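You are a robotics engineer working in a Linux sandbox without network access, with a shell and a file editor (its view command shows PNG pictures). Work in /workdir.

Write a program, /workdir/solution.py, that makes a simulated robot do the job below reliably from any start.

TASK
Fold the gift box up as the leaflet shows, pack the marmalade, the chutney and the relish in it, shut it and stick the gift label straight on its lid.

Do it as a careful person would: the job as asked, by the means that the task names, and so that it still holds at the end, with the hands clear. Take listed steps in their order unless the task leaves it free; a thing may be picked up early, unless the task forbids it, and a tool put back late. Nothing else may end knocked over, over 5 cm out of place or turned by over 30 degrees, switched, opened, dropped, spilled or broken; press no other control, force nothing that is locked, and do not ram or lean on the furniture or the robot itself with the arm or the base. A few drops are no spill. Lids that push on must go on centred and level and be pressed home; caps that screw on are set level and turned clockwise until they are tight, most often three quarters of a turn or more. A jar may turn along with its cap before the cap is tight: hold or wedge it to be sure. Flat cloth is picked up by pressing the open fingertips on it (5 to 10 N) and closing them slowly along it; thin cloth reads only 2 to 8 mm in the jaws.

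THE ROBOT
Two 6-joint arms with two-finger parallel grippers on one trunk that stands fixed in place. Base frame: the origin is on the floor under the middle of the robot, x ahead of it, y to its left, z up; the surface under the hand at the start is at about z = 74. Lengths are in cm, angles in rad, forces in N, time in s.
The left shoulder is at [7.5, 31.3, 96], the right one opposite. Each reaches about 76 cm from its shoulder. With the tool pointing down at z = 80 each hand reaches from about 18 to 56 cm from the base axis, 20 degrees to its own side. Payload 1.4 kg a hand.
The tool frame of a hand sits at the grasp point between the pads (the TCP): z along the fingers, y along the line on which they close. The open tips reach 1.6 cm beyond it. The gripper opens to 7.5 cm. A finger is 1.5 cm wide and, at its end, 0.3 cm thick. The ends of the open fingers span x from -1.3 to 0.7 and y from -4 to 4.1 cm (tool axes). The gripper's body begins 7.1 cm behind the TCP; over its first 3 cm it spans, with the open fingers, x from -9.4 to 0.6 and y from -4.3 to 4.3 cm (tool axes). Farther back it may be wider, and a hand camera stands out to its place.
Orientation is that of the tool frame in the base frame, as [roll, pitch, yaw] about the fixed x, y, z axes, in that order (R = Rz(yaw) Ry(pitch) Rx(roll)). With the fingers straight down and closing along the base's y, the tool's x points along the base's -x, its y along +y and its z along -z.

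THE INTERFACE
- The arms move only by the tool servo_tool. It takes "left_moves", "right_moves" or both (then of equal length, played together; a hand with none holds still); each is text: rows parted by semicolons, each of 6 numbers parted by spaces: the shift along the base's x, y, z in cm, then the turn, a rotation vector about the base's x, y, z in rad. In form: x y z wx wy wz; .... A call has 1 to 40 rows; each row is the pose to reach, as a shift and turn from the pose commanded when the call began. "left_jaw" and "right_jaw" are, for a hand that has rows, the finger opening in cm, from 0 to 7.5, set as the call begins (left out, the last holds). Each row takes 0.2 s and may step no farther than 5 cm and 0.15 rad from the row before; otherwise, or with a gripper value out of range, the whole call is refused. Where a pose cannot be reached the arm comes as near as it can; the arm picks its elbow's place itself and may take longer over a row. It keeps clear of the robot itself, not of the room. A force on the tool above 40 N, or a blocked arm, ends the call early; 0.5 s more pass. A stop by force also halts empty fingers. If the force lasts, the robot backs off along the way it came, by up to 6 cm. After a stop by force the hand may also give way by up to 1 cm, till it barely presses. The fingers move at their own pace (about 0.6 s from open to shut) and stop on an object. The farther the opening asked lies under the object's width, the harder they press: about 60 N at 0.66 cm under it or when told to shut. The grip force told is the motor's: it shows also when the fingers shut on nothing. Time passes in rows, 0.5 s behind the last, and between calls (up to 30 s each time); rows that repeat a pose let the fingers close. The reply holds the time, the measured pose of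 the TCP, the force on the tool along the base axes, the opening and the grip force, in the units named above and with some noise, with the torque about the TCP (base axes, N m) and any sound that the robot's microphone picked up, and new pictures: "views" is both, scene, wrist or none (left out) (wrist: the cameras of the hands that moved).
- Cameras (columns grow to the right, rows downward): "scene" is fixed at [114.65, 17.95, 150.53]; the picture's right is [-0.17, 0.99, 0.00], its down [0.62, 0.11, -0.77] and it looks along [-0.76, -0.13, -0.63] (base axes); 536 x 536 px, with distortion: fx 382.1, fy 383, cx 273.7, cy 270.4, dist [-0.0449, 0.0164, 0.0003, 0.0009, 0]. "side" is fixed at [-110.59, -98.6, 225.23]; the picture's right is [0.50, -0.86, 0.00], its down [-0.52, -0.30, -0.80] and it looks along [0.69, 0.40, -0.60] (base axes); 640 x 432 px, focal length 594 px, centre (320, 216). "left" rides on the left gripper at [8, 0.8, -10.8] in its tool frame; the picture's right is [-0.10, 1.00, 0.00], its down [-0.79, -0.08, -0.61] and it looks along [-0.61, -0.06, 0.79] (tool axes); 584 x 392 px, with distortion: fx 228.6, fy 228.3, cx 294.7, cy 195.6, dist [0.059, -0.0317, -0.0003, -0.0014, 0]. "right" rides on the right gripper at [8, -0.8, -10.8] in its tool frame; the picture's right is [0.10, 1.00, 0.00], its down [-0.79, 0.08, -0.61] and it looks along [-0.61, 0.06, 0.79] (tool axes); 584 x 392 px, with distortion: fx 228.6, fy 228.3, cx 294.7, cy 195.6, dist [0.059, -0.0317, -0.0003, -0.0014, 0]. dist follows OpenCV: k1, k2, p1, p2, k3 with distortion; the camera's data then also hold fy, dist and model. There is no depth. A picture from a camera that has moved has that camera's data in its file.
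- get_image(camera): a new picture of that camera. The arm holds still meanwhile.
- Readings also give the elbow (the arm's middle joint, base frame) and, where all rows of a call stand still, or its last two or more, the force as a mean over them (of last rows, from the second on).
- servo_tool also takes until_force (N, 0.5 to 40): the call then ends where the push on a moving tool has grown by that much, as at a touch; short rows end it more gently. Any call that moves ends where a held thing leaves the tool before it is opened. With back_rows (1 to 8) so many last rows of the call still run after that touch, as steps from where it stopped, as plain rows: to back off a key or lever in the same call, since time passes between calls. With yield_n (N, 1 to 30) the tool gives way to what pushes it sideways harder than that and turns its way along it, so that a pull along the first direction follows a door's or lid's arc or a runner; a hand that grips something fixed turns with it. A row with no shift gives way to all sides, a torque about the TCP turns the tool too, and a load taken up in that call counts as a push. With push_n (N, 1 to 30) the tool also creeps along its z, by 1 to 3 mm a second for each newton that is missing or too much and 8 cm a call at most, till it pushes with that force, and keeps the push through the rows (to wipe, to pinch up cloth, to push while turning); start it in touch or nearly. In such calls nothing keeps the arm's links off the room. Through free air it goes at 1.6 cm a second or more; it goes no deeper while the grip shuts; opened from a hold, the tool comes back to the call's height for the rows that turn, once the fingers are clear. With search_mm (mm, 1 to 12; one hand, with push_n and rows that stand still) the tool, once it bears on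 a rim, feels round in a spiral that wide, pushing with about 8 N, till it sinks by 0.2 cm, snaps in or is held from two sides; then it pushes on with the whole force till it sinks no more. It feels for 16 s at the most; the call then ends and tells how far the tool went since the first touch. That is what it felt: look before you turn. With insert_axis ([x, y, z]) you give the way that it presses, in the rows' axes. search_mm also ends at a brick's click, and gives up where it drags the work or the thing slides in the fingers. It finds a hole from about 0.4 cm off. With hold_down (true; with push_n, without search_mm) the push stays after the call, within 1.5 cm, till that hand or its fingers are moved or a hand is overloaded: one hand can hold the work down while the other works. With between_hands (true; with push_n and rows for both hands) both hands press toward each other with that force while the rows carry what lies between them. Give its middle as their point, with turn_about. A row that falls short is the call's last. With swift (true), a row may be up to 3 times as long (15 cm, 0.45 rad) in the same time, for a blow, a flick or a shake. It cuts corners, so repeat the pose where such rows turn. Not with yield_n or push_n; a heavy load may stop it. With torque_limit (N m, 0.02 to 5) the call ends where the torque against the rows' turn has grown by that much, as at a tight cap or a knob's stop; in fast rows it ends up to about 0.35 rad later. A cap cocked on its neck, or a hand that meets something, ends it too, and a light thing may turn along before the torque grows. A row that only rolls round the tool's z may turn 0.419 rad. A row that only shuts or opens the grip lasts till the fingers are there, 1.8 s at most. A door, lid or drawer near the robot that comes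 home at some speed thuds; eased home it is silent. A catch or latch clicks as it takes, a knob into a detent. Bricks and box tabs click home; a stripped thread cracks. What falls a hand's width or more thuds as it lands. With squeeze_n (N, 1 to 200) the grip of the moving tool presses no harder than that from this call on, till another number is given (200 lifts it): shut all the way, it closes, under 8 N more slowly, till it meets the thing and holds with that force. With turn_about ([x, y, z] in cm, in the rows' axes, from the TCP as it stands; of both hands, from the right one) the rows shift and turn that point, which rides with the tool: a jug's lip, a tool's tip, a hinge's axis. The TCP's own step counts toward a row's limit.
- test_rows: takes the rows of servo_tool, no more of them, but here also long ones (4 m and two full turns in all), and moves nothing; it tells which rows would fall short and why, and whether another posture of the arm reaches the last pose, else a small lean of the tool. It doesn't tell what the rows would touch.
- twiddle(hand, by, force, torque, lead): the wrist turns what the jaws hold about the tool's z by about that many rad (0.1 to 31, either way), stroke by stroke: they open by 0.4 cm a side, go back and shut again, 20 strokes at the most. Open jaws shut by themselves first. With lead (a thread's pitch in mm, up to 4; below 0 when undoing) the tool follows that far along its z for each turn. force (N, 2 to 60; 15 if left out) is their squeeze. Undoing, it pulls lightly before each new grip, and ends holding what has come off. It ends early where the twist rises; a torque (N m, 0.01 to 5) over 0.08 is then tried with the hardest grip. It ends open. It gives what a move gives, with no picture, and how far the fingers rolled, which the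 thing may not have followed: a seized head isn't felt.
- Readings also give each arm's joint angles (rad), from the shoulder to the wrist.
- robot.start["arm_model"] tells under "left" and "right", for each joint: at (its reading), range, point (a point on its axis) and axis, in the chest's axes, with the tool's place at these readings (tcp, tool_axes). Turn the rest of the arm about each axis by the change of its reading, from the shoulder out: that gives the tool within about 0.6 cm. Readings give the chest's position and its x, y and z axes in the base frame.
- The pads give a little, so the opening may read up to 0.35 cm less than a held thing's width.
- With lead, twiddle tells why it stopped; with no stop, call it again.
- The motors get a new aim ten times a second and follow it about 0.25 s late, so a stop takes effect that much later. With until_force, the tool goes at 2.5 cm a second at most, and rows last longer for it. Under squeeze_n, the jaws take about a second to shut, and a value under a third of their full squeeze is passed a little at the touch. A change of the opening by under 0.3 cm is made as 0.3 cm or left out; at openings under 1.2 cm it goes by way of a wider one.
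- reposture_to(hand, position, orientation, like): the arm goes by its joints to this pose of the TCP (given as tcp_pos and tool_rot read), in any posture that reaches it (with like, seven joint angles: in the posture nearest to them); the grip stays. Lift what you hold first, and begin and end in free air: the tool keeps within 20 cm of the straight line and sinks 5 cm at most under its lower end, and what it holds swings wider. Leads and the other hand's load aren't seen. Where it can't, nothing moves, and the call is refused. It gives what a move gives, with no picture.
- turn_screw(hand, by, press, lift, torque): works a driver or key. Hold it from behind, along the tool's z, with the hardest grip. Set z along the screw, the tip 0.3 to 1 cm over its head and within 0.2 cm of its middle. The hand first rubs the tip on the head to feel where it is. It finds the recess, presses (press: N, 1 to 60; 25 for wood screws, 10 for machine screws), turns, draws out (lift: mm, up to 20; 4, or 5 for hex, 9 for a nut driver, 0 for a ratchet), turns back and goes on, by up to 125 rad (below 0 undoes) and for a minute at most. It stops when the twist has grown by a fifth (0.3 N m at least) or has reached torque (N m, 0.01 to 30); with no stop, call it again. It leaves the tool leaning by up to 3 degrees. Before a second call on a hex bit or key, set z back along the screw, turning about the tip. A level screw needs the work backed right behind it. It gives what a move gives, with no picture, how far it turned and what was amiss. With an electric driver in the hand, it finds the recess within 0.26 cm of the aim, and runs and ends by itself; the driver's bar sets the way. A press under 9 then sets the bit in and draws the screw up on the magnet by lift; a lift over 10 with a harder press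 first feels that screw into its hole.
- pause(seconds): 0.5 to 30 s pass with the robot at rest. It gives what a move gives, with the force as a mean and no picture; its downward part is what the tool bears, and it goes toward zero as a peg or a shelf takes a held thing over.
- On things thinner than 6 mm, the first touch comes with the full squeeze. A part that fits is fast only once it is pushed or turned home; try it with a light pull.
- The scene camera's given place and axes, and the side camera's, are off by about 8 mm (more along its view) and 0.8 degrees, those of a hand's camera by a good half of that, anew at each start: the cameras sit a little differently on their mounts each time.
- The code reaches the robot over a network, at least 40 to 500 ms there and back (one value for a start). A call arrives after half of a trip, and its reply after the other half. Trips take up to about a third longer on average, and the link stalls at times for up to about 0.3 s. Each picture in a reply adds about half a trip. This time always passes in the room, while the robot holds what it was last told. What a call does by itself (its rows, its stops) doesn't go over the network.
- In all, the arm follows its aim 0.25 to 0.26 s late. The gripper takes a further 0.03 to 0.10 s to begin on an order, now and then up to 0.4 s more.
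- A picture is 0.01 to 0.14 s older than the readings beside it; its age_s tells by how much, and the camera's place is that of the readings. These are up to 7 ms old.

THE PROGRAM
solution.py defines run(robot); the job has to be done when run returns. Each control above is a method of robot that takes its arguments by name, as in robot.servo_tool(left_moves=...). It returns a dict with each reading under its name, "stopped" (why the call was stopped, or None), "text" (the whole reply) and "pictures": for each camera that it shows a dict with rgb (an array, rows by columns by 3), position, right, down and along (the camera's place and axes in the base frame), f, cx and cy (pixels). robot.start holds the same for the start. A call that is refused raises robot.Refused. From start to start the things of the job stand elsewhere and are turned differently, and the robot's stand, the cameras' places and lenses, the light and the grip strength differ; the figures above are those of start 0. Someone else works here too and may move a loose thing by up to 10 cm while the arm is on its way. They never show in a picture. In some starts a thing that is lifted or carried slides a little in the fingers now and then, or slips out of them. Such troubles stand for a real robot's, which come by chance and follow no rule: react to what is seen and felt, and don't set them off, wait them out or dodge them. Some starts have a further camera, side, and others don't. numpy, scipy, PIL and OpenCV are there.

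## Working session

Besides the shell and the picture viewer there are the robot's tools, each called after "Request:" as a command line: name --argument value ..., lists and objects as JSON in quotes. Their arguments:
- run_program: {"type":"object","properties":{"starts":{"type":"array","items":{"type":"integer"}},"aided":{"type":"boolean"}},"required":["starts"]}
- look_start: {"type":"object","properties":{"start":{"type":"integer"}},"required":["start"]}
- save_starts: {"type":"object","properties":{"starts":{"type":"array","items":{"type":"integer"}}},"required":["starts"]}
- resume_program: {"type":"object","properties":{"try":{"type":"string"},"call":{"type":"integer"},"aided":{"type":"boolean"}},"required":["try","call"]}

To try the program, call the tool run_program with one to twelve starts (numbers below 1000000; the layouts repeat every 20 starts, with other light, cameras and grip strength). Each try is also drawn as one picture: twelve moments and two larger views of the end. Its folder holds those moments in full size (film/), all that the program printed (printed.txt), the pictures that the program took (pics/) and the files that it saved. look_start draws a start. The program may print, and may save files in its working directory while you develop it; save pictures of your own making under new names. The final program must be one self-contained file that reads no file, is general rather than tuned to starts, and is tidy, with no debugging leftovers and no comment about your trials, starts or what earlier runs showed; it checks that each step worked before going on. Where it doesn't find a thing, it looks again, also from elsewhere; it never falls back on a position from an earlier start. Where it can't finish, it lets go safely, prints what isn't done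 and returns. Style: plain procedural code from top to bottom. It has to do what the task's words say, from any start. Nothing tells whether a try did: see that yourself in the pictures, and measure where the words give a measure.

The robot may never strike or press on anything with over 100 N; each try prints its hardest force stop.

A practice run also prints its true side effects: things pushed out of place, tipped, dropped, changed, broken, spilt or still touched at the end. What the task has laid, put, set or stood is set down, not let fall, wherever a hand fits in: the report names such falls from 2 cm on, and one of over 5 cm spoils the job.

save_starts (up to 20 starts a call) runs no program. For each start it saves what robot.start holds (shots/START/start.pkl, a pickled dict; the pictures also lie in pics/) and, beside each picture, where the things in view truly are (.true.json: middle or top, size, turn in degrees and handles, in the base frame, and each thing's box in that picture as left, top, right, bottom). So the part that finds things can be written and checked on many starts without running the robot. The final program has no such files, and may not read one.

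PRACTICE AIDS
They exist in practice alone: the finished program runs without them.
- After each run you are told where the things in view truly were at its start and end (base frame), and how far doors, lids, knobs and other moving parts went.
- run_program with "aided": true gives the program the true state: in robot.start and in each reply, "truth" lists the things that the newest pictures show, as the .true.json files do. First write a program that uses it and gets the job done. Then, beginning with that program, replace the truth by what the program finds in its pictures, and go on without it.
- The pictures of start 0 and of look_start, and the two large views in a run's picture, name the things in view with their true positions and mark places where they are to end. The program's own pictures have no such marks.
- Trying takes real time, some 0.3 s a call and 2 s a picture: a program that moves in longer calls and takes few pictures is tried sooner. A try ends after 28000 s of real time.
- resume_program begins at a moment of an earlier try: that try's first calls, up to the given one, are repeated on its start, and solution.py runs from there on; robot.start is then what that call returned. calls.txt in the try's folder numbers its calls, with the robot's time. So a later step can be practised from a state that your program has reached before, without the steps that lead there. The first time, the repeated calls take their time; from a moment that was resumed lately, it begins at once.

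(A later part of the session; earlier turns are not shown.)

Request:
run_program --starts '[26,28,29,32,35,36,37,38,40,42,43,44]' --aided true

```text
start 26: the program ran to its end; ended at 1430 s after 686 calls; force stops 0; side effects: none; picture: runs/113_start26/film.png
truly, at the start (base frame, cm): gift box middle [41.3, -3.1, 74.1], turned -89.0 degrees; marmalade middle [39.5, 31.5, 76.7], turned -92.0 degrees; gift box inside top [41.7, -3.1, 74.3], turned -89.0 degrees; chutney middle [47.7, 32.5, 76.7], turned -83.0 degrees; relish middle [55.8, 33.4, 76.7], turned -74.0 degrees; gift label middle [53.3, -37.6, 81.5], turned -80.0 degrees; gift box front wall middle [32.4, -3.3, 74.1], turned to 0.0 degrees (shut 90.0, open 0.0); gift box right front ear middle [32.8, -15.3, 74.1], turned to -0.0 degrees (shut 90.0, open 0.0); gift box right outer wall middle [41.6, -16.2, 74.1], turned to -0.0 degrees (shut 90.0, open 0.0); gift box right wall top middle [41.7, -19.8, 74.1], turned to 0.0 degrees (shut 90.0, open 0.0); gift box left front ear middle [32.3, 8.7, 74.1], turned to -0.0 degrees (shut 90.0, open 0.0); gift box right inner wall middle [41.8, -23.3, 74.1], turned to 0.0 degrees (shut 90.0, open 0.0); gift box left outer wall middle [41.0, 10.0, 74.1], turned to -0.0 degrees (shut 90.0, open 0.0); gift box right back ear middle [50.3, -14.9, 74.1], turned to 0.0 degrees (shut 90.0, open 0.0); gift box back wall middle [50.2, -2.9, 74.1], turned to -0.0 degrees (shut 90.0, open 0.0); gift box left wall top middle [41.0, 13.6, 74.1], turned to 0.0 degrees (shut 90.0, open 0.0)
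truly, at the end (base frame, cm): gift box middle [38.5, -0.3, 74.1], turned -89.0 degrees; gift label middle [39.3, -2.4, 80.6], turned -90.0 degrees; jar tray middle [47.7, 32.5, 74.6], turned -83.0 degrees; label feeder middle [57.2, -36.9, 77.7], turned -80.0 degrees; gift box right wall top middle [38.7, -9.8, 80.7], turned to 90.2 degrees (shut 90.0, open 0.0); gift box left wall top middle [38.3, 9.2, 80.7], turned to 83.0 degrees (shut 90.0, open 0.0); gift box right outer wall middle [38.7, -10.1, 77.4], turned to 89.6 degrees (shut 90.0, open 0.0); gift box left outer wall middle [38.3, 9.6, 77.4], turned to 89.6 degrees (shut 90.0, open 0.0); gift box right inner wall middle [38.7, -9.4, 77.5], turned to 89.2 degrees (shut 90.0, open 0.0); gift box left inner wall middle [38.3, 8.9, 77.5], turned to 96.3 degrees (shut 90.0, open 0.0); gift box right lid wing middle [38.8, -8.4, 78.1], turned to 103.2 degrees (shut 90.0, open 0.0); gift box left lid wing middle [38.4, 7.9, 78.1], turned to 103.2 degrees (shut 90.0, open 0.0); gift box lid middle [38.5, -0.3, 80.4], turned to 91.3 degrees (shut 90.0, open 0.0); gift box front wall middle [32.8, -0.4, 77.4], turned to 89.3 degrees (shut 90.0, open 0.0)
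truly, parts that move: gift box front wall turns from 90 (shut) to 0 (open) degrees: 0 at the start, 0 to 138.6 on the way, 89.3 at the end; gift box right front ear turns from 90 (shut) to 0 (open) degrees: -0 at the start, -7.2 to 172 on the way, 89.5 at the end; gift box right outer wall turns from 90 (shut) to 0 (open) degrees: -0 at the start, -0.1 to 90.4 on the way, 89.6 at the end; gift box right wall top turns from 90 (shut) to 0 (open) degrees: 0 at the start, -0.5 to 94 on the way, 90.2 at the end; gift box left front ear turns from 90 (shut) to 0 (open) degrees: -0 at the start, -7.2 to 164.8 on the way, 89.5 at the end; gift box right inner wall turns from 90 (shut) to 0 (open) degrees: 0 at the start, 0 to 102.5 on the way, 89.2 at the end; gift box left outer wall turns from 90 (shut) to 0 (open) degrees: -0 at the start, -0.1 to 90.4 on the way, 89.6 at the end; gift box right back ear turns from 90 (shut) to 0 (open) degrees: 0 at the start, -0.8 to 151.8 on the way, 89.5 at the end
real 4182 cpu 143 jobs 28

start 28: the program ran to its end; ended at 1184 s after 643 calls; force stops 0; side effects: none; picture: runs/113_start28/film.png
truly, at the start (base frame, cm): gift box middle [41.0, -6.3, 74.1], turned -76.0 degrees; marmalade middle [48.7, 29.9, 76.7], turned -128.0 degrees; gift box inside top [41.3, -6.2, 74.3], turned -76.0 degrees; chutney middle [55.9, 26.0, 76.7], turned -119.0 degrees; relish middle [63.1, 22.1, 76.7], turned -110.0 degrees; gift label middle [54.8, -47.5, 81.5], turned -60.0 degrees; gift box front wall middle [32.4, -8.5, 74.1], turned to 0.0 degrees (shut 90.0, open 0.0); gift box right front ear middle [35.4, -20.1, 74.1], turned to -0.0 degrees (shut 90.0, open 0.0); gift box left front ear middle [29.5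, 3.2, 74.1], turned to -0.0 degrees (shut 90.0, open 0.0); gift box right outer wall middle [44.2, -19.0, 74.1], turned to -0.0 degrees (shut 90.0, open 0.0); gift box right wall top middle [45.1, -22.5, 74.1], turned to 0.0 degrees (shut 90.0, open 0.0); gift box left outer wall middle [37.7, 6.4, 74.1], turned to -0.0 degrees (shut 90.0, open 0.0); gift box back wall middle [49.6, -4.1, 74.1], turned to -0.0 degrees (shut 90.0, open 0.0); gift box right inner wall middle [45.9, -25.9, 74.1], turned to 0.0 degrees (shut 90.0, open 0.0); gift box left wall top middle [36.9, 9.8, 74.1], turned to 0.0 degrees (shut 90.0, open 0.0); gift box right back ear middle [52.4, -15.8, 74.1], turned to 0.0 degrees (shut 90.0, open 0.0)
truly, at the end (base frame, cm): gift box middle [40.0, -3.5, 74.1], turned -84.0 degrees; gift label middle [40.6, -6.3, 80.6], turned -85.0 degrees; gift box right wall top middle [41.0, -13.0, 80.6], turned to 90.8 degrees (shut 90.0, open 0.0); gift box right outer wall middle [41.1, -13.3, 77.4], turned to 89.6 degrees (shut 90.0, open 0.0); gift box right inner wall middle [41.0, -12.6, 77.4], turned to 88.5 degrees (shut 90.0, open 0.0); gift box right lid wing middle [41.0, -11.6, 78.1], turned to 103.1 degrees (shut 90.0, open 0.0); label feeder middle [58.3, -45.5, 77.7], turned -60.0 degrees; jar tray middle [55.9, 26.0, 74.6], turned -119.0 degrees; gift box left wall top middle [39.0, 5.9, 80.6], turned to 91.2 degrees (shut 90.0, open 0.0); gift box left outer wall middle [38.9, 6.2, 77.4], turned to 89.6 degrees (shut 90.0, open 0.0); gift box left inner wall middle [39.0, 5.5, 77.4], turned to 88.1 degrees (shut 90.0, open 0.0); gift box front wall middle [34.3, -4.2, 77.4], turned to 89.2 degrees (shut 90.0, open 0.0); gift box lid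 middle [40.0, -3.5, 80.4], turned to 91.3 degrees (shut 90.0, open 0.0); gift box tuck flap middle [34.6, -4.1, 77.3], turned to 88.4 degrees (shut 90.0, open 0.0); gift box left lid wing middle [39.2, 4.6, 78.1], turned to 103.2 degrees (shut 90.0, open 0.0); gift box back wall middle [45.5, -2.9, 77.4], turned to 91.2 degrees (shut 90.0, open 0.0)
truly, parts that move: gift box front wall turns from 90 (shut) to 0 (open) degrees: 0 at the start, 0 to 136.5 on the way, 89.2 at the end; gift box right front ear turns from 90 (shut) to 0 (open) degrees: -0 at the start, -3.6 to 171.2 on the way, 89.5 at the end; gift box left front ear turns from 90 (shut) to 0 (open) degrees: -0 at the start, -3.6 to 161.4 on the way, 89.5 at the end; gift box right outer wall turns from 90 (shut) to 0 (open) degrees: -0 at the start, -0 to 90.5 on the way, 89.6 at the end; gift box right wall top turns from 90 (shut) to 0 (open) degrees: 0 at the start, -0.5 to 97.1 on the way, 90.8 at the end; gift box left outer wall turns from 90 (shut) to 0 (open) degrees: -0 at the start, -0 to 90.6 on the way, 89.6 at the end; gift box back wall turns from 90 (shut) to 0 (open) degrees: -0 at the start, -0.1 to 91.2 on the way, 91.2 at the end; gift box right inner wall turns from 90 (shut) to 0 (open) degrees: 0 at the start, 0 to 110.3 on the way, 88.5 at the end
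real 3597 cpu 117 jobs 25

start 29: the program ran to its end; ended at 1520 s after 713 calls; force stops 0; side effects: none; picture: runs/113_start29/film.png
truly, at the start (base frame, cm): gift box middle [35.3, 2.1, 74.1], turned -79.0 degrees; marmalade middle [43.5, 27.5, 76.7], turned 24.0 degrees; gift box inside top [35.7, 2.2, 74.3], turned -79.0 degrees; chutney middle [39.0, 34.4, 76.7], turned 33.0 degrees; relish middle [34.5, 41.2, 76.7], turned 42.0 degrees; gift label middle [41.8, -32.0, 81.5], turned -110.0 degrees; gift box left inner wall middle [31.3, 21.9, 74.1], turned to 0.0 degrees (shut 90.0, open 0.0); gift box left wall top middle [32.0, 18.4, 74.1], turned to 0.0 degrees (shut 90.0, open 0.0); jar tray middle [39.0, 34.4, 74.6], turned 33.0 degrees; gift box left outer wall middle [32.7, 14.9, 74.1], turned to -0.0 degrees (shut 90.0, open 0.0); gift box front wall middle [26.6, 0.3, 74.1], turned to 0.0 degrees (shut 90.0, open 0.0); gift box right front ear middle [29.1, -11.4, 74.1], turned to -0.0 degrees (shut 90.0, open 0.0); gift box left front ear middle [24.3, 12.1, 74.1], turned to -0.0 degrees (shut 90.0, open 0.0); gift box left back ear middle [41.5, 15.6, 74.1], turned to 0.0 degrees (shut 90.0, open 0.0); gift box right outer wall middle [37.9, -10.8, 74.1], turned to -0.0 degrees (shut 90.0, open 0.0); gift box right wall top middle [38.6, -14.3, 74.1], turned to 0.0 degrees (shut 90.0, open 0.0)
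truly, at the end (base frame, cm): gift box middle [37.9, 4.9, 74.1], turned -86.0 degrees; gift label middle [41.8, -32.0, 81.5], turned -110.0 degrees; gift box left wall top middle [37.3, 14.4, 80.7], turned to 90.0 degrees (shut 90.0, open 0.0); gift box right wall top middle [38.5, -4.6, 80.7], turned to 77.6 degrees (shut 90.0, open 0.0); gift box left lid wing middle [37.5, 13.1, 78.1], turned to 103.2 degrees (shut 90.0, open 0.0); gift box left outer wall middle [37.2, 14.8, 77.4], turned to 89.6 degrees (shut 90.0, open 0.0); gift box left inner wall middle [37.3, 14.1, 77.5], turned to 89.3 degrees (shut 90.0, open 0.0); gift box lid middle [37.9, 4.9, 80.4], turned to 91.2 degrees (shut 90.0, open 0.0); gift box right lid wing middle [38.5, -3.2, 78.1], turned to 103.2 degrees (shut 90.0, open 0.0); gift box right inner wall middle [38.4, -4.2, 77.6], turned to 101.6 degrees (shut 90.0, open 0.0); gift box right outer wall middle [38.5, -4.9, 77.4], turned to 89.7 degrees (shut 90.0, open 0.0); gift box back wall middle [43.4, 5.3, 77.4], turned to 91.2 degrees (shut 90.0, open 0.0); gift box tuck flap middle [32.5, 4.6, 77.3], turned to 88.4 degrees (shut 90.0, open 0.0); gift box front wall middle [32.2, 4.6, 77.4], turned to 89.2 degrees (shut 90.0, open 0.0); jar tray middle [39.0, 34.5, 74.6], turned 33.0 degrees; label feeder middle [45.6, -33.4, 77.7], turned -110.0 degrees
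truly, parts that move: gift box left inner wall turns from 90 (shut) to 0 (open) degrees: 0 at the start, 0 to 110.8 on the way, 89.3 at the end; gift box left wall top turns from 90 (shut) to 0 (open) degrees: 0 at the start, -0.1 to 94.2 on the way, 90 at the end; gift box left outer wall turns from 90 (shut) to 0 (open) degrees: -0 at the start, -0 to 90.4 on the way, 89.6 at the end; gift box front wall turns from 90 (shut) to 0 (open) degrees: 0 at the start, 0 to 137.4 on the way, 89.2 at the end; gift box right front ear turns from 90 (shut) to 0 (open) degrees: -0 at the start, -5.1 to 159.9 on the way, 89.5 at the end; gift box left front ear turns from 90 (shut) to 0 (open) degrees: -0 at the start, -5.1 to 158.9 on the way, 89.5 at the end; gift box left back ear turns from 90 (shut) to 0 (open) degrees: 0 at the start, -1.3 to 169.9 on the way, 89.5 at the end; gift box right outer wall turns from 90 (shut) to 0 (open) degrees: -0 at the start, -2.3 to 90.5 on the way, 89.7 at the end
GAVE UP  ['move_label l ', 'TROUBLE the left hand finds no free way']
real 4336 cpu 262 jobs 35

start 32: the program ran to its end; ended at 1488 s after 683 calls; force stops 0; side effects: none; picture: runs/113_start32/film.png
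truly, at the start (base frame, cm): gift box middle [24.7, 4.0, 74.1], turned -110.0 degrees; marmalade middle [47.4, 36.8, 76.7], turned 74.0 degrees; gift box inside top [25.1, 3.8, 74.3], turned -110.0 degrees; chutney middle [39.3, 37.9, 76.7], turned 83.0 degrees; relish middle [31.2, 38.9, 76.7], turned 92.0 degrees; gift label middle [45.4, -35.0, 81.5], turned -40.0 degrees; gift box left inner wall middle [31.7, 22.9, 74.1], turned to 0.0 degrees (shut 90.0, open 0.0); gift box left wall top middle [30.4, 19.6, 74.1], turned to 0.0 degrees (shut 90.0, open 0.0); jar tray middle [39.3, 37.9, 74.6], turned 83.0 degrees; gift box left outer wall middle [29.2, 16.3, 74.1], turned to -0.0 degrees (shut 90.0, open 0.0); label feeder middle [48.0, -31.9, 77.7], turned -40.0 degrees; gift box left front ear middle [20.6, 18.2, 74.1], turned to -0.0 degrees (shut 90.0, open 0.0); gift box left back ear middle [37.1, 12.2, 74.1], turned to 0.0 degrees (shut 90.0, open 0.0); gift box right inner wall middle [17.8, -15.0, 74.1], turned to 0.0 degrees (shut 90.0, open 0.0); gift box right lid wing middle [37.5, -12.5, 74.1], turned to 0.0 degrees (shut 90.0, open 0.0); gift box left lid wing middle [45.1, 8.3, 74.1], turned to 0.0 degrees (shut 90.0, open 0.0)
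truly, at the end (base frame, cm): gift box middle [41.8, -0.7, 74.1], turned -83.0 degrees; marmalade middle [43.4, -5.3, 76.4], turned 77.0 degrees; gift box inside top [42.2, -0.7, 74.3], turned -83.0 degrees; chutney middle [39.8, -1.0, 76.4], turned 38.0 degrees; relish middle [42.4, 4.2, 76.4], turned 76.0 degrees; gift label middle [45.4, -35.0, 81.5], turned -40.0 degrees; gift box left lid wing middle [45.0, 7.9, 86.5], turned to 103.5 degrees (shut 90.0, open 0.0); gift box right lid wing middle [47.0, -8.3, 86.5], turned to 103.3 degrees (shut 90.0, open 0.0); gift box tuck flap middle [47.4, 0.0, 93.8], turned to 47.1 degrees (shut 90.0, open 0.0); gift box left wall top middle [40.6, 8.7, 80.7], turned to 77.5 degrees (shut 90.0, open 0.0); gift box right wall top middle [43.0, -10.2, 80.7], turned to 77.1 degrees (shut 90.0, open 0.0); gift box lid middle [48.3, 0.1, 86.1], turned to -9.8 degrees (shut 90.0, open 0.0); gift box left inner wall middle [40.6, 8.3, 77.6], turned to 101.7 degrees (shut 90.0, open 0.0); gift box left outer wall middle [40.6, 9.0, 77.4], turned to 89.7 degrees (shut 90.0, open 0.0); gift box right inner wall middle [43.0, -9.8, 77.6], turned to 102.1 degrees (shut 90.0, open 0.0); gift box right outer wall middle [43.0, -10.5, 77.4], turned to 89.7 degrees (shut 90.0, open 0.0)
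truly, parts that move: gift box left inner wall turns from 90 (shut) to 0 (open) degrees: 0 at the start, 0 to 127.5 on the way, 101.7 at the end; gift box left wall top turns from 90 (shut) to 0 (open) degrees: 0 at the start, -0.7 to 80.6 on the way, 77.5 at the end; gift box left outer wall turns from 90 (shut) to 0 (open) degrees: -0 at the start, -0 to 90.6 on the way, 89.7 at the end; gift box left front ear turns from 90 (shut) to 0 (open) degrees: -0 at the start, -7.6 to 169.8 on the way, 89.5 at the end; gift box left back ear turns from 90 (shut) to 0 (open) degrees: 0 at the start, -1.5 to 157.9 on the way, 89.5 at the end; gift box right inner wall turns from 90 (shut) to 0 (open) degrees: 0 at the start, 0 to 123.4 on the way, 102.1 at the end; gift box right lid wing turns from 90 (shut) to 0 (open) degrees: 0 at the start, -1.5 to 172 on the way, 103.3 at the end; gift box left lid wing turns from 90 (shut) to 0 (open) degrees: 0 at the start, -0.6 to 172 on the way, 103.5 at the end
GAVE UP  ['crease_flaps l ', 'crease_flaps l ']
real 4351 cpu 128 jobs 26

start 35: the program ran to its end; ended at 1307 s after 721 calls; force stops 0; side effects: none; picture: runs/113_start35/film.png
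truly, at the start (base frame, cm): gift box middle [27.1, -14.3, 74.1], turned -84.0 degrees; marmalade middle [51.4, 4.2, 76.7], turned -50.0 degrees; gift box inside top [27.5, -14.2, 74.3], turned -84.0 degrees; chutney middle [56.8, 10.4, 76.7], turned -41.0 degrees; relish middle [62.2, 16.6, 76.7], turned -32.0 degrees; gift label middle [24.3, -63.2, 81.5], turned -93.0 degrees; gift box right outer wall middle [28.5, -27.3, 74.1], turned to -0.0 degrees (shut 90.0, open 0.0); gift box right back ear middle [37.1, -25.2, 74.1], turned to 0.0 degrees (shut 90.0, open 0.0); gift box right wall top middle [28.9, -30.9, 74.1], turned to 0.0 degrees (shut 90.0, open 0.0); gift box right inner wall middle [29.3, -34.4, 74.1], turned to 0.0 degrees (shut 90.0, open 0.0); gift box right front ear middle [19.7, -27.2, 74.1], turned to -0.0 degrees (shut 90.0, open 0.0); gift box back wall middle [35.9, -13.3, 74.1], turned to -0.0 degrees (shut 90.0, open 0.0); gift box right lid wing middle [45.9, -23.3, 74.1], turned to 0.0 degrees (shut 90.0, open 0.0); gift box front wall middle [18.2, -15.3, 74.1], turned to 0.0 degrees (shut 90.0, open 0.0); gift box lid middle [44.6, -12.3, 74.1], turned to -0.0 degrees (shut 90.0, open 0.0); gift box left back ear middle [34.4, -1.4, 74.1], turned to 0.0 degrees (shut 90.0, open 0.0)
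truly, at the end (base frame, cm): gift label middle [42.0, -7.8, 80.6], turned -68.0 degrees; label feeder middle [28.4, -63.4, 77.7], turned -93.0 degrees; gift box right wall top middle [44.7, -14.6, 80.7], turned to 85.6 degrees (shut 90.0, open 0.0); gift box right outer wall middle [44.8, -14.9, 77.4], turned to 89.6 degrees (shut 90.0, open 0.0); gift box right inner wall middle [44.5, -14.3, 77.5], turned to 93.7 degrees (shut 90.0, open 0.0); gift box right lid wing middle [44.3, -13.3, 78.1], turned to 103.1 degrees (shut 90.0, open 0.0); gift box front wall middle [35.8, -8.0, 77.4], turned to 89.3 degrees (shut 90.0, open 0.0); gift box tuck flap middle [36.1, -7.9, 77.3], turned to 88.3 degrees (shut 90.0, open 0.0); gift box lid middle [41.1, -5.8, 80.4], turned to 91.3 degrees (shut 90.0, open 0.0); gift box left wall top middle [37.4, 3.0, 80.7], turned to 89.9 degrees (shut 90.0, open 0.0); gift box left outer wall middle [37.3, 3.3, 77.4], turned to 89.6 degrees (shut 90.0, open 0.0); gift box leaflet middle [68.4, -31.7, 87.3], turned -100.0 degrees; gift box left inner wall middle [37.6, 2.6, 77.5], turned to 89.5 degrees (shut 90.0, open 0.0); gift box left lid wing middle [38.0, 1.8, 78.1], turned to 101.3 degrees (shut 90.0, open 0.0); gift box back wall middle [46.2, -3.7, 77.4], turned to 91.1 degrees (shut 90.0, open 0.0)
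truly, parts that move: gift box right outer wall turns from 90 (shut) to 0 (open) degrees: -0 at the start, -0.1 to 90.5 on the way, 89.6 at the end; gift box right back ear turns from 90 (shut) to 0 (open) degrees: 0 at the start, -1.3 to 160 on the way, 89.5 at the end; gift box right wall top turns from 90 (shut) to 0 (open) degrees: 0 at the start, -0.5 to 96.8 on the way, 85.6 at the end; gift box right inner wall turns from 90 (shut) to 0 (open) degrees: 0 at the start, -0.1 to 97.9 on the way, 93.7 at the end; gift box right front ear turns from 90 (shut) to 0 (open) degrees: -0 at the start, -3.3 to 165.1 on the way, 89.5 at the end; gift box back wall turns from 90 (shut) to 0 (open) degrees: -0 at the start, -0 to 109.7 on the way, 91.1 at the end; gift box right lid wing turns from 90 (shut) to 0 (open) degrees: 0 at the start, -0.3 to 172 on the way, 103.1 at the end; gift box front wall turns from 90 (shut) to 0 (open) degrees: 0 at the start, 0 to 136.4 on the way, 89.3 at the end
real 3911 cpu 151 jobs 31

start 36: the program ran to its end; ended at 1568 s after 736 calls; force stops 0; side effects: none; picture: runs/113_start36/film.png
truly, at the start (base frame, cm): gift box middle [26.5, -10.5, 74.1], turned -57.0 degrees; marmalade middle [30.4, 32.7, 76.7], turned -153.0 degrees; gift box inside top [26.8, -10.3, 74.3], turned -57.0 degrees; chutney middle [35.3, 26.1, 76.7], turned -144.0 degrees; relish middle [40.2, 19.5, 76.7], turned -135.0 degrees; gift label middle [25.3, -48.1, 81.5], turned -62.0 degrees; gift box left lid wing middle [35.2, 8.4, 74.1], turned to 0.0 degrees (shut 90.0, open 0.0); gift box left back ear middle [27.3, 4.3, 74.1], turned to 0.0 degrees (shut 90.0, open 0.0); gift box right outer wall middle [33.6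, -21.5, 74.1], turned to -0.0 degrees (shut 90.0, open 0.0); gift box back wall middle [34.0, -5.6, 74.1], turned to -0.0 degrees (shut 90.0, open 0.0); gift box right back ear middle [40.4, -15.8, 74.1], turned to 0.0 degrees (shut 90.0, open 0.0); gift box front wall middle [19.1, -15.3, 74.1], turned to 0.0 degrees (shut 90.0, open 0.0); gift box right wall top middle [35.6, -24.5, 74.1], turned to 0.0 degrees (shut 90.0, open 0.0); gift box right front ear middle [25.7, -25.3, 74.1], turned to -0.0 degrees (shut 90.0, open 0.0); jar tray middle [35.3, 26.1, 74.6], turned -144.0 degrees; gift box left wall top middle [17.4, 3.5, 74.1], turned to 0.0 degrees (shut 90.0, open 0.0)
truly, at the end (base frame, cm): gift label middle [41.8, -3.0, 80.6], turned -86.0 degrees; label feeder middle [28.9, -46.2, 77.7], turned -62.0 degrees; jar tray middle [35.3, 26.3, 74.6], turned -143.0 degrees; gift box right wall top middle [41.8, -10.1, 80.6], turned to 91.9 degrees (shut 90.0, open 0.0); gift box left wall top middle [40.2, 8.9, 80.7], turned to 77.0 degrees (shut 90.0, open 0.0); gift box right outer wall middle [41.8, -10.4, 77.4], turned to 89.6 degrees (shut 90.0, open 0.0); gift box left outer wall middle [40.1, 9.2, 77.4], turned to 89.7 degrees (shut 90.0, open 0.0); gift box left inner wall middle [40.2, 8.5, 77.6], turned to 102.2 degrees (shut 90.0, open 0.0); gift box right inner wall middle [41.8, -9.7, 77.4], turned to 87.5 degrees (shut 90.0, open 0.0); gift box right lid wing middle [41.8, -8.7, 78.1], turned to 103.2 degrees (shut 90.0, open 0.0); gift box left lid wing middle [40.4, 7.6, 78.1], turned to 103.2 degrees (shut 90.0, open 0.0); gift box front wall middle [35.3, -1.1, 77.4], turned to 89.3 degrees (shut 90.0, open 0.0); gift box tuck flap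 middle [35.6, -1.0, 77.3], turned to 88.3 degrees (shut 90.0, open 0.0); gift box lid middle [41.0, -0.6, 80.4], turned to 91.3 degrees (shut 90.0, open 0.0)
truly, parts that move: gift box left lid wing turns from 90 (shut) to 0 (open) degrees: 0 at the start, -1.2 to 172 on the way, 103.2 at the end; gift box left back ear turns from 90 (shut) to 0 (open) degrees: 0 at the start, -1.4 to 157.7 on the way, 89.5 at the end; gift box right outer wall turns from 90 (shut) to 0 (open) degrees: -0 at the start, -0.1 to 90.4 on the way, 89.6 at the end; gift box back wall turns from 90 (shut) to 0 (open) degrees: -0 at the start, -0.1 to 91.2 on the way, 91.1 at the end; gift box right back ear turns from 90 (shut) to 0 (open) degrees: 0 at the start, -1.3 to 155.5 on the way, 89.5 at the end; gift box front wall turns from 90 (shut) to 0 (open) degrees: 0 at the start, 0 to 142.4 on the way, 89.3 at the end; gift box right wall top turns from 90 (shut) to 0 (open) degrees: 0 at the start, 0 to 94.2 on the way, 91.9 at the end; gift box right front ear turns from 90 (shut) to 0 (open) degrees: -0 at the start, -15.8 to 166.2 on the way, 89.5 at the end
real 4453 cpu 144 jobs 30

start 37: the program ran to its end; ended at 1133 s after 530 calls; force stops 0; side effects: none; picture: runs/113_start37/film.png
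truly, at the start (base frame, cm): gift box middle [42.2, -15.8, 74.1], turned -94.0 degrees; marmalade middle [56.8, 11.1, 76.7], turned 46.0 degrees; gift box inside top [42.6, -15.8, 74.3], turned -94.0 degrees; chutney middle [50.1, 15.8, 76.7], turned 55.0 degrees; relish middle [43.5, 20.6, 76.7], turned 64.0 degrees; gift label middle [40.4, -52.9, 81.5], turned -121.0 degrees; gift box right front ear middle [32.6, -27.1, 74.1], turned to -0.0 degrees (shut 90.0, open 0.0); gift box front wall middle [33.4, -15.1, 74.1], turned to 0.0 degrees (shut 90.0, open 0.0); gift box right outer wall middle [41.2, -28.9, 74.1], turned to -0.0 degrees (shut 90.0, open 0.0); gift box right wall top middle [40.9, -32.4, 74.1], turned to 0.0 degrees (shut 90.0, open 0.0); gift box right inner wall middle [40.7, -36.0, 74.1], turned to 0.0 degrees (shut 90.0, open 0.0); gift box right back ear middle [50.0, -28.4, 74.1], turned to 0.0 degrees (shut 90.0, open 0.0); gift box left front ear middle [34.4, -3.2, 74.1], turned to -0.0 degrees (shut 90.0, open 0.0); gift box back wall middle [51.1, -16.5, 74.1], turned to -0.0 degrees (shut 90.0, open 0.0); gift box left outer wall middle [43.2, -2.7, 74.1], turned to -0.0 degrees (shut 90.0, open 0.0); gift box left wall top middle [43.5, 0.8, 74.1], turned to 0.0 degrees (shut 90.0, open 0.0)
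truly, at the end (base frame, cm): gift box middle [43.3, -11.4, 74.1], turned -91.0 degrees; marmalade middle [56.8, 11.1, 76.7], turned 46.0 degrees; gift box inside top [43.7, -11.4, 74.3], turned -91.0 degrees; chutney middle [50.1, 15.8, 76.7], turned 55.0 degrees; relish middle [43.5, 20.6, 76.7], turned 64.0 degrees; gift label middle [40.4, -52.9, 81.5], turned -121.0 degrees; gift box right wall top middle [43.0, -25.2, 79.6], turned to 39.3 degrees (shut 90.0, open 0.0); gift box right inner wall middle [43.1, -22.2, 81.0], turned to 69.6 degrees (shut 90.0, open 0.0); gift box right front ear middle [39.0, -20.9, 77.8], turned to 86.0 degrees (shut 90.0, open 0.0); gift box right outer wall middle [43.1, -23.2, 76.7], turned to 51.8 degrees (shut 90.0, open 0.0); label feeder middle [43.9, -55.0, 77.7], turned -121.0 degrees; gift box right back ear middle [47.7, -21.2, 78.0], turned to 84.7 degrees (shut 90.0, open 0.0); gift box right lid wing middle [55.3, -22.7, 83.9], turned to 0.0 degrees (shut 90.0, open 0.0); gift box front wall middle [36.8, -11.2, 77.3], turned to 74.5 degrees (shut 90.0, open 0.0); jar tray middle [50.1, 15.8, 74.6], turned 55.0 degrees; gift box lid middle [55.6, -11.6, 83.9], turned to -22.6 degrees (shut 90.0, open 0.0)
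truly, parts that move: gift box right front ear turns from 90 (shut) to 0 (open) degrees: -0 at the start, -4.5 to 163.5 on the way, 86 at the end; gift box front wall turns from 90 (shut) to 0 (open) degrees: 0 at the start, 0 to 137.1 on the way, 74.5 at the end; gift box right outer wall turns from 90 (shut) to 0 (open) degrees: -0 at the start, -0.1 to 90.5 on the way, 51.8 at the end; gift box right wall top turns from 90 (shut) to 0 (open) degrees: 0 at the start, 0 to 75.4 on the way, 39.3 at the end; gift box right inner wall turns from 90 (shut) to 0 (open) degrees: 0 at the start, 0 to 125.5 on the way, 69.6 at the end; gift box right back ear turns from 90 (shut) to 0 (open) degrees: 0 at the start, -1.3 to 163.7 on the way, 84.7 at the end; gift box left front ear turns from 90 (shut) to 0 (open) degrees: -0 at the start, -4.5 to 172 on the way, 88.4 at the end; gift box back wall turns from 90 (shut) to 0 (open) degrees: -0 at the start, -0 to 91.2 on the way, 66.2 at the end
Not done: folding the box, packing the jars, shutting the box, sticking the label on straight (there is no room on the table to go on).
real 3616 cpu 256 jobs 17

start 38: the program ran to its end; ended at 1335 s after 728 calls; force stops 0; side effects: none; picture: runs/113_start38/film.png
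truly, at the start (base frame, cm): gift box middle [38.9, -18.4, 74.1], turned -80.0 degrees; marmalade middle [65.2, 6.9, 76.7], turned 83.0 degrees; gift box inside top [39.3, -18.4, 74.3], turned -80.0 degrees; chutney middle [57.1, 6.6, 76.7], turned 92.0 degrees; relish middle [48.9, 6.3, 76.7], turned 101.0 degrees; gift label middle [26.8, -61.5, 81.5], turned -101.0 degrees; gift box front wall middle [30.1, -19.9, 74.1], turned to 0.0 degrees (shut 90.0, open 0.0); gift box right front ear middle [32.3, -31.7, 74.1], turned to -0.0 degrees (shut 90.0, open 0.0); gift box right outer wall middle [41.1, -31.4, 74.1], turned to -0.0 degrees (shut 90.0, open 0.0); gift box right wall top middle [41.7, -34.9, 74.1], turned to 0.0 degrees (shut 90.0, open 0.0); gift box left front ear middle [28.2, -8.1, 74.1], turned to -0.0 degrees (shut 90.0, open 0.0); gift box back wall middle [47.7, -16.9, 74.1], turned to -0.0 degrees (shut 90.0, open 0.0); gift box left outer wall middle [36.7, -5.5, 74.1], turned to -0.0 degrees (shut 90.0, open 0.0); gift box right inner wall middle [42.3, -38.4, 74.1], turned to 0.0 degrees (shut 90.0, open 0.0); gift box right back ear middle [49.5, -28.8, 74.1], turned to 0.0 degrees (shut 90.0, open 0.0); gift box left wall top middle [36.1, -2.0, 74.1], turned to 0.0 degrees (shut 90.0, open 0.0)
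truly, at the end (base frame, cm): gift label middle [37.9, -11.9, 80.6], turned -95.0 degrees; gift box right wall top middle [36.9, -19.3, 80.6], turned to 92.3 degrees (shut 90.0, open 0.0); gift box right outer wall middle [36.9, -19.7, 77.4], turned to 89.6 degrees (shut 90.0, open 0.0); gift box right inner wall middle [37.0, -19.0, 77.4], turned to 87.0 degrees (shut 90.0, open 0.0); gift box right lid wing middle [37.2, -18.0, 78.1], turned to 103.2 degrees (shut 90.0, open 0.0); label feeder middle [30.8, -62.3, 77.7], turned -101.0 degrees; gift box lid middle [37.9, -9.9, 80.4], turned to 91.3 degrees (shut 90.0, open 0.0); gift box front wall middle [32.2, -9.3, 77.4], turned to 89.2 degrees (shut 90.0, open 0.0); gift box tuck flap middle [32.5, -9.3, 77.3], turned to 88.3 degrees (shut 90.0, open 0.0); gift box back wall middle [43.4, -10.4, 77.4], turned to 91.1 degrees (shut 90.0, open 0.0); gift box left lid wing middle [38.8, -1.8, 78.1], turned to 103.2 degrees (shut 90.0, open 0.0); gift box left wall top middle [38.8, -0.4, 80.7], turned to 88.3 degrees (shut 90.0, open 0.0); gift box left inner wall middle [38.8, -0.8, 77.5], turned to 91.1 degrees (shut 90.0, open 0.0); gift box left outer wall middle [38.8, -0.1, 77.4], turned to 89.6 degrees (shut 90.0, open 0.0)
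truly, parts that move: gift box front wall turns from 90 (shut) to 0 (open) degrees: 0 at the start, 0 to 138.7 on the way, 89.2 at the end; gift box right front ear turns from 90 (shut) to 0 (open) degrees: -0 at the start, -7.1 to 166.4 on the way, 89.5 at the end; gift box right outer wall turns from 90 (shut) to 0 (open) degrees: -0 at the start, -0 to 90.4 on the way, 89.6 at the end; gift box right wall top turns from 90 (shut) to 0 (open) degrees: 0 at the start, -4.8 to 95.8 on the way, 92.3 at the end; gift box left front ear turns from 90 (shut) to 0 (open) degrees: -0 at the start, -7.1 to 166.9 on the way, 89.5 at the end; gift box back wall turns from 90 (shut) to 0 (open) degrees: -0 at the start, -0.1 to 91.2 on the way, 91.1 at the end; gift box left outer wall turns from 90 (shut) to 0 (open) degrees: -0 at the start, -0 to 90.6 on the way, 89.6 at the end; gift box right inner wall turns from 90 (shut) to 0 (open) degrees: 0 at the start, 0 to 101.3 on the way, 87 at the end
real 3940 cpu 169 jobs 34

start 40: the program ran to its end; ended at 1397 s after 704 calls; force stops 1, the hardest at 64 N; side effects: none; picture: runs/113_start40/film.png
truly, at the start (base frame, cm): gift box middle [30.9, -8.1, 74.1], turned -78.0 degrees; marmalade middle [43.5, 37.0, 76.7], turned -167.0 degrees; gift box inside top [31.3, -8.0, 74.3], turned -78.0 degrees; chutney middle [46.7, 29.4, 76.7], turned -158.0 degrees; relish middle [49.8, 21.9, 76.7], turned -149.0 degrees; gift label middle [39.3, -45.5, 81.5], turned -129.0 degrees; gift box front wall middle [22.3, -10.0, 74.1], turned to 0.0 degrees (shut 90.0, open 0.0); gift box back wall middle [39.7, -6.1, 74.1], turned to -0.0 degrees (shut 90.0, open 0.0); gift box right outer wall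 middle [33.8, -20.9, 74.1], turned to -0.0 degrees (shut 90.0, open 0.0); gift box right front ear middle [25.0, -21.7, 74.1], turned to -0.0 degrees (shut 90.0, open 0.0); gift box right back ear middle [42.1, -17.9, 74.1], turned to 0.0 degrees (shut 90.0, open 0.0); gift box right wall top middle [34.5, -24.4, 74.1], turned to 0.0 degrees (shut 90.0, open 0.0); gift box left outer wall middle [28.1, 4.7, 74.1], turned to -0.0 degrees (shut 90.0, open 0.0); gift box left front ear middle [19.8, 1.8, 74.1], turned to -0.0 degrees (shut 90.0, open 0.0); gift box left back ear middle [36.9, 5.5, 74.1], turned to 0.0 degrees (shut 90.0, open 0.0); gift box right inner wall middle [35.3, -27.8, 74.1], turned to 0.0 degrees (shut 90.0, open 0.0)
truly, at the end (base frame, cm): gift label middle [38.8, -8.9, 80.6], turned -88.0 degrees; label feeder middle [42.4, -48.1, 77.7], turned -129.0 degrees; gift box right wall top middle [38.6, -15.7, 80.7], turned to 85.9 degrees (shut 90.0, open 0.0); jar tray middle [46.7, 29.4, 74.6], turned -158.0 degrees; gift box right outer wall middle [38.6, -16.0, 77.4], turned to 89.6 degrees (shut 90.0, open 0.0); gift box right inner wall middle [38.6, -15.3, 77.5], turned to 93.5 degrees (shut 90.0, open 0.0); gift box right lid wing middle [38.6, -14.3, 78.1], turned to 103.2 degrees (shut 90.0, open 0.0); gift box lid middle [38.1, -6.2, 80.4], turned to 91.3 degrees (shut 90.0, open 0.0); gift box front wall middle [32.4, -6.5, 77.4], turned to 89.3 degrees (shut 90.0, open 0.0); gift box tuck flap middle [32.7, -6.5, 77.3], turned to 88.3 degrees (shut 90.0, open 0.0); gift box left wall top middle [37.5, 3.3, 80.7], turned to 76.5 degrees (shut 90.0, open 0.0); gift box back wall middle [43.6, -5.9, 77.4], turned to 91.1 degrees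 (shut 90.0, open 0.0); gift box left outer wall middle [37.5, 3.6, 77.4], turned to 89.7 degrees (shut 90.0, open 0.0); gift box left inner wall middle [37.5, 2.9, 77.6], turned to 102.7 degrees (shut 90.0, open 0.0); gift box left lid wing middle [37.7, 2.0, 78.1], turned to 103.2 degrees (shut 90.0, open 0.0)
truly, parts that move: gift box front wall turns from 90 (shut) to 0 (open) degrees: 0 at the start, 0 to 137.4 on the way, 89.3 at the end; gift box back wall turns from 90 (shut) to 0 (open) degrees: -0 at the start, -0 to 92.4 on the way, 91.1 at the end; gift box right outer wall turns from 90 (shut) to 0 (open) degrees: -0 at the start, -0 to 90.5 on the way, 89.6 at the end; gift box right front ear turns from 90 (shut) to 0 (open) degrees: -0 at the start, -5.2 to 165.5 on the way, 89.5 at the end; gift box right back ear turns from 90 (shut) to 0 (open) degrees: 0 at the start, -1.3 to 164.1 on the way, 89.5 at the end; gift box right wall top turns from 90 (shut) to 0 (open) degrees: 0 at the start, -1.1 to 95.7 on the way, 85.9 at the end; gift box left outer wall turns from 90 (shut) to 0 (open) degrees: -0 at the start, -0 to 90.6 on the way, 89.7 at the end; gift box left front ear turns from 90 (shut) to 0 (open) degrees: -0 at the start, -5.2 to 166.3 on the way, 89.5 at the end
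real 4093 cpu 141 jobs 29

start 42: the program ran to its end; ended at 1683 s after 868 calls; force stops 1, the hardest at 68 N; side effects: none; picture: runs/113_start42/film.png
truly, at the start (base frame, cm): gift box middle [25.9, -12.7, 74.1], turned -66.0 degrees; marmalade middle [29.7, 15.3, 76.7], turned -39.0 degrees; gift box inside top [26.3, -12.6, 74.3], turned -66.0 degrees; chutney middle [33.9, 22.4, 76.7], turned -30.0 degrees; relish middle [38.0, 29.5, 76.7], turned -21.0 degrees; gift label middle [35.0, -54.4, 81.5], turned -122.0 degrees; gift box right outer wall middle [31.2, -24.7, 74.1], turned to -0.0 degrees (shut 90.0, open 0.0); gift box right wall top middle [32.7, -28.0, 74.1], turned to 0.0 degrees (shut 90.0, open 0.0); gift box right back ear middle [38.8, -20.2, 74.1], turned to 0.0 degrees (shut 90.0, open 0.0); gift box left lid wing middle [37.6, 4.6, 74.1], turned to 0.0 degrees (shut 90.0, open 0.0); gift box left back ear middle [29.1, 1.8, 74.1], turned to 0.0 degrees (shut 90.0, open 0.0); gift box right inner wall middle [34.1, -31.2, 74.1], turned to 0.0 degrees (shut 90.0, open 0.0); gift box right front ear middle [22.7, -27.2, 74.1], turned to -0.0 degrees (shut 90.0, open 0.0); gift box back wall middle [34.1, -9.1, 74.1], turned to -0.0 degrees (shut 90.0, open 0.0); jar tray middle [33.9, 22.4, 74.6], turned -30.0 degrees; gift box left wall top middle [19.2, 2.5, 74.1], turned to 0.0 degrees (shut 90.0, open 0.0)
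truly, at the end (base frame, cm): gift box middle [43.4, 0.8, 74.1], turned -73.0 degrees; gift label middle [44.2, -1.5, 80.6], turned -73.0 degrees; jar tray middle [33.9, 22.4, 74.6], turned -30.0 degrees; label feeder middle [38.4, -56.6, 77.7], turned -122.0 degrees; gift box left wall top middle [40.7, 9.9, 80.7], turned to 87.6 degrees (shut 90.0, open 0.0); gift box left outer wall middle [40.6, 10.2, 77.4], turned to 89.6 degrees (shut 90.0, open 0.0); gift box left inner wall middle [40.8, 9.5, 77.5], turned to 91.7 degrees (shut 90.0, open 0.0); gift box left lid wing middle [41.2, 8.6, 78.1], turned to 103.0 degrees (shut 90.0, open 0.0); gift box right wall top middle [46.1, -8.4, 80.7], turned to 84.3 degrees (shut 90.0, open 0.0); gift box right outer wall middle [46.2, -8.7, 77.4], turned to 89.6 degrees (shut 90.0, open 0.0); gift box right inner wall middle [46.0, -8.0, 77.5], turned to 95.0 degrees (shut 90.0, open 0.0); gift box lid middle [43.4, 0.8, 80.4], turned to 91.3 degrees (shut 90.0, open 0.0); gift box front wall middle [37.9, -0.8, 77.4], turned to 89.3 degrees (shut 90.0, open 0.0); gift box tuck flap middle [38.2, -0.8, 77.3], turned to 88.3 degrees (shut 90.0, open 0.0); gift box back wall middle [48.7, 2.4, 77.4], turned to 91.1 degrees (shut 90.0, open 0.0)
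truly, parts that move: gift box right outer wall turns from 90 (shut) to 0 (open) degrees: -0 at the start, -0 to 91.2 on the way, 89.6 at the end; gift box right wall top turns from 90 (shut) to 0 (open) degrees: 0 at the start, -5 to 97.3 on the way, 84.3 at the end; gift box right back ear turns from 90 (shut) to 0 (open) degrees: 0 at the start, -0.6 to 157.8 on the way, 89.5 at the end; gift box left lid wing turns from 90 (shut) to 0 (open) degrees: 0 at the start, 0 to 172 on the way, 103 at the end; gift box left back ear turns from 90 (shut) to 0 (open) degrees: 0 at the start, -0.6 to 152.5 on the way, 89.5 at the end; gift box right inner wall turns from 90 (shut) to 0 (open) degrees: 0 at the start, -4.8 to 99.9 on the way, 95 at the end; gift box right front ear turns from 90 (shut) to 0 (open) degrees: -0 at the start, -7.2 to 159.9 on the way, 89.5 at the end; gift box back wall turns from 90 (shut) to 0 (open) degrees: -0 at the start, -0 to 91.2 on the way, 91.1 at the end
real 4620 cpu 212 jobs 41

start 43: the program ran to its end; ended at 1606 s after 771 calls; force stops 0; side effects: none; picture: runs/113_start43/film.png
truly, at the start (base frame, cm): gift box middle [27.3, -7.9, 74.1], turned -98.0 degrees; marmalade middle [38.8, 25.6, 76.7], turned 95.0 degrees; gift box inside top [27.7, -8.0, 74.3], turned -98.0 degrees; chutney middle [30.8, 23.6, 76.7], turned 104.0 degrees; relish middle [22.8, 21.6, 76.7], turned 113.0 degrees; gift label middle [49.4, -38.7, 81.5], turned -60.0 degrees; gift box back wall middle [36.1, -9.1, 74.1], turned to -0.0 degrees (shut 90.0, open 0.0); gift box right back ear middle [34.4, -21.0, 74.1], turned to 0.0 degrees (shut 90.0, open 0.0); gift box right outer wall middle [25.6, -20.9, 74.1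], turned to -0.0 degrees (shut 90.0, open 0.0); gift box left inner wall middle [29.9, 12.1, 74.1], turned to 0.0 degrees (shut 90.0, open 0.0); gift box left wall top middle [29.5, 8.6, 74.1], turned to 0.0 degrees (shut 90.0, open 0.0); gift box right wall top middle [25.1, -24.5, 74.1], turned to 0.0 degrees (shut 90.0, open 0.0); gift box lid middle [44.8, -10.2, 74.1], turned to -0.0 degrees (shut 90.0, open 0.0); jar tray middle [30.8, 23.6, 74.6], turned 104.0 degrees; gift box front wall middle [18.5, -6.8, 74.1], turned to 0.0 degrees (shut 90.0, open 0.0); gift box right lid wing middle [43.3, -21.3, 74.1], turned to 0.0 degrees (shut 90.0, open 0.0)
truly, at the end (base frame, cm): gift box middle [45.6, -10.2, 74.1], turned -99.0 degrees; marmalade middle [46.8, -15.4, 76.4], turned 88.0 degrees; gift box inside top [46.0, -10.3, 74.3], turned -99.0 degrees; chutney middle [45.2, -10.3, 76.4], turned 124.0 degrees; relish middle [22.8, 21.6, 76.7], turned 113.0 degrees; gift label middle [49.4, -38.7, 81.5], turned -60.0 degrees; jar tray middle [30.8, 23.6, 74.6], turned 104.0 degrees; gift box right wall top middle [44.1, -19.6, 80.6], turned to 92.1 degrees (shut 90.0, open 0.0); gift box right lid wing middle [51.1, -22.4, 85.9], turned to -1.3 degrees (shut 90.0, open 0.0); label feeder middle [52.9, -36.6, 77.7], turned -60.0 degrees; gift box right outer wall middle [44.1, -20.0, 77.4], turned to 89.6 degrees (shut 90.0, open 0.0); gift box right inner wall middle [44.2, -19.2, 77.4], turned to 87.2 degrees (shut 90.0, open 0.0); gift box front wall middle [40.0, -9.3, 77.4], turned to 89.3 degrees (shut 90.0, open 0.0); gift box tuck flap middle [55.3, -11.8, 93.9], turned to -0.8 degrees (shut 90.0, open 0.0); gift box lid middle [52.8, -11.4, 85.9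], turned to -15.9 degrees (shut 90.0, open 0.0); gift box back wall middle [51.2, -11.1, 77.4], turned to 89.2 degrees (shut 90.0, open 0.0)
truly, parts that move: gift box back wall turns from 90 (shut) to 0 (open) degrees: -0 at the start, -0.1 to 89.2 on the way, 89.2 at the end; gift box right back ear turns from 90 (shut) to 0 (open) degrees: 0 at the start, -6.9 to 160.2 on the way, 89.5 at the end; gift box right outer wall turns from 90 (shut) to 0 (open) degrees: -0 at the start, -0.7 to 90.5 on the way, 89.6 at the end; gift box left inner wall turns from 90 (shut) to 0 (open) degrees: 0 at the start, 0 to 111.2 on the way, 89.3 at the end; gift box left wall top turns from 90 (shut) to 0 (open) degrees: 0 at the start, -0.6 to 94.2 on the way, 90 at the end; gift box right wall top turns from 90 (shut) to 0 (open) degrees: 0 at the start, -0.6 to 96.6 on the way, 92.1 at the end; gift box lid turns from 90 (shut) to 0 (open) degrees: -0 at the start, -38.1 to 6.7 on the way, -15.9 at the end; gift box front wall turns from 90 (shut) to 0 (open) degrees: 0 at the start, 0 to 138.7 on the way, 89.3 at the end
Not done: packing the jars, shutting the box, sticking the label on straight (there is no room on the table to go on).
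real 4221 cpu 188 jobs 35

start 44: the program ran to its end; ended at 1470 s after 807 calls; force stops 0; side effects: none; picture: runs/113_start44/film.png
truly, at the start (base frame, cm): gift box middle [25.8, -15.2, 74.1], turned -122.0 degrees; marmalade middle [36.7, 34.5, 76.7], turned 163.0 degrees; gift box inside top [26.1, -15.4, 74.3], turned -122.0 degrees; chutney middle [35.5, 26.3, 76.7], turned 172.0 degrees; relish middle [34.3, 18.2, 76.7], turned -179.0 degrees; gift label middle [27.1, -49.3, 81.5], turned -91.0 degrees; gift box back wall middle [33.3, -20.0, 74.1], turned to -0.0 degrees (shut 90.0, open 0.0); gift box lid middle [40.7, -24.6, 74.1], turned to -0.0 degrees (shut 90.0, open 0.0); gift box right back ear middle [26.8, -30.0, 74.1], turned to 0.0 degrees (shut 90.0, open 0.0); gift box right lid wing middle [34.9, -34.0, 74.1], turned to 0.0 degrees (shut 90.0, open 0.0); gift box left back ear middle [39.6, -9.7, 74.1], turned to 0.0 degrees (shut 90.0, open 0.0); gift box left lid wing middle [46.6, -15.2, 74.1], turned to 0.0 degrees (shut 90.0, open 0.0); gift box right outer wall middle [18.8, -26.3, 74.1], turned to -0.0 degrees (shut 90.0, open 0.0); gift box left inner wall middle [36.5, 1.9, 74.1], turned to 0.0 degrees (shut 90.0, open 0.0); gift box tuck flap middle [47.8, -29.0, 74.1], turned to -0.0 degrees (shut 90.0, open 0.0); jar tray middle [35.5, 26.3, 74.6], turned 172.0 degrees
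truly, at the end (base frame, cm): gift box middle [41.6, -11.0, 74.1], turned -82.0 degrees; gift label middle [42.8, -13.6, 80.6], turned -82.0 degrees; label feeder middle [31.2, -49.4, 77.7], turned -91.0 degrees; jar tray middle [35.5, 26.3, 74.6], turned 172.0 degrees; gift box right wall top middle [42.9, -20.4, 80.7], turned to 76.5 degrees (shut 90.0, open 0.0); gift box right outer wall middle [43.0, -20.7, 77.4], turned to 89.7 degrees (shut 90.0, open 0.0); gift box right inner wall middle [42.9, -20.0, 77.6], turned to 102.7 degrees (shut 90.0, open 0.0); gift box right lid wing middle [42.8, -19.0, 78.1], turned to 103.2 degrees (shut 90.0, open 0.0); gift box front wall middle [35.9, -11.8, 77.4], turned to 89.2 degrees (shut 90.0, open 0.0); gift box tuck flap middle [36.2, -11.7, 77.3], turned to 88.3 degrees (shut 90.0, open 0.0); gift box lid middle [41.6, -11.0, 80.4], turned to 91.3 degrees (shut 90.0, open 0.0); gift box back wall middle [47.1, -10.2, 77.4], turned to 91.1 degrees (shut 90.0, open 0.0); gift box left wall top middle [40.2, -1.5, 80.7], turned to 83.4 degrees (shut 90.0, open 0.0); gift box left lid wing middle [40.5, -2.9, 78.1], turned to 103.2 degrees (shut 90.0, open 0.0); gift box left inner wall middle [40.3, -1.9, 77.5], turned to 95.9 degrees (shut 90.0, open 0.0); gift box left outer wall middle [40.2, -1.2, 77.4], turned to 89.6 degrees (shut 90.0, open 0.0)
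truly, parts that move: gift box back wall turns from 90 (shut) to 0 (open) degrees: -0 at the start, -0.1 to 91.2 on the way, 91.1 at the end; gift box lid turns from 90 (shut) to 0 (open) degrees: -0 at the start, -48.3 to 91.5 on the way, 91.3 at the end; gift box right back ear turns from 90 (shut) to 0 (open) degrees: 0 at the start, -1.3 to 152.9 on the way, 89.5 at the end; gift box right lid wing turns from 90 (shut) to 0 (open) degrees: 0 at the start, 0 to 172 on the way, 103.2 at the end; gift box left back ear turns from 90 (shut) to 0 (open) degrees: 0 at the start, -1.3 to 155.9 on the way, 89.5 at the end; gift box left lid wing turns from 90 (shut) to 0 (open) degrees: 0 at the start, 0 to 172 on the way, 103.2 at the end; gift box right outer wall turns from 90 (shut) to 0 (open) degrees: -0 at the start, -0 to 90.5 on the way, 89.7 at the end; gift box left inner wall turns from 90 (shut) to 0 (open) degrees: 0 at the start, -0.1 to 126.4 on the way, 95.9 at the end
real 4295 cpu 153 jobs 33
```

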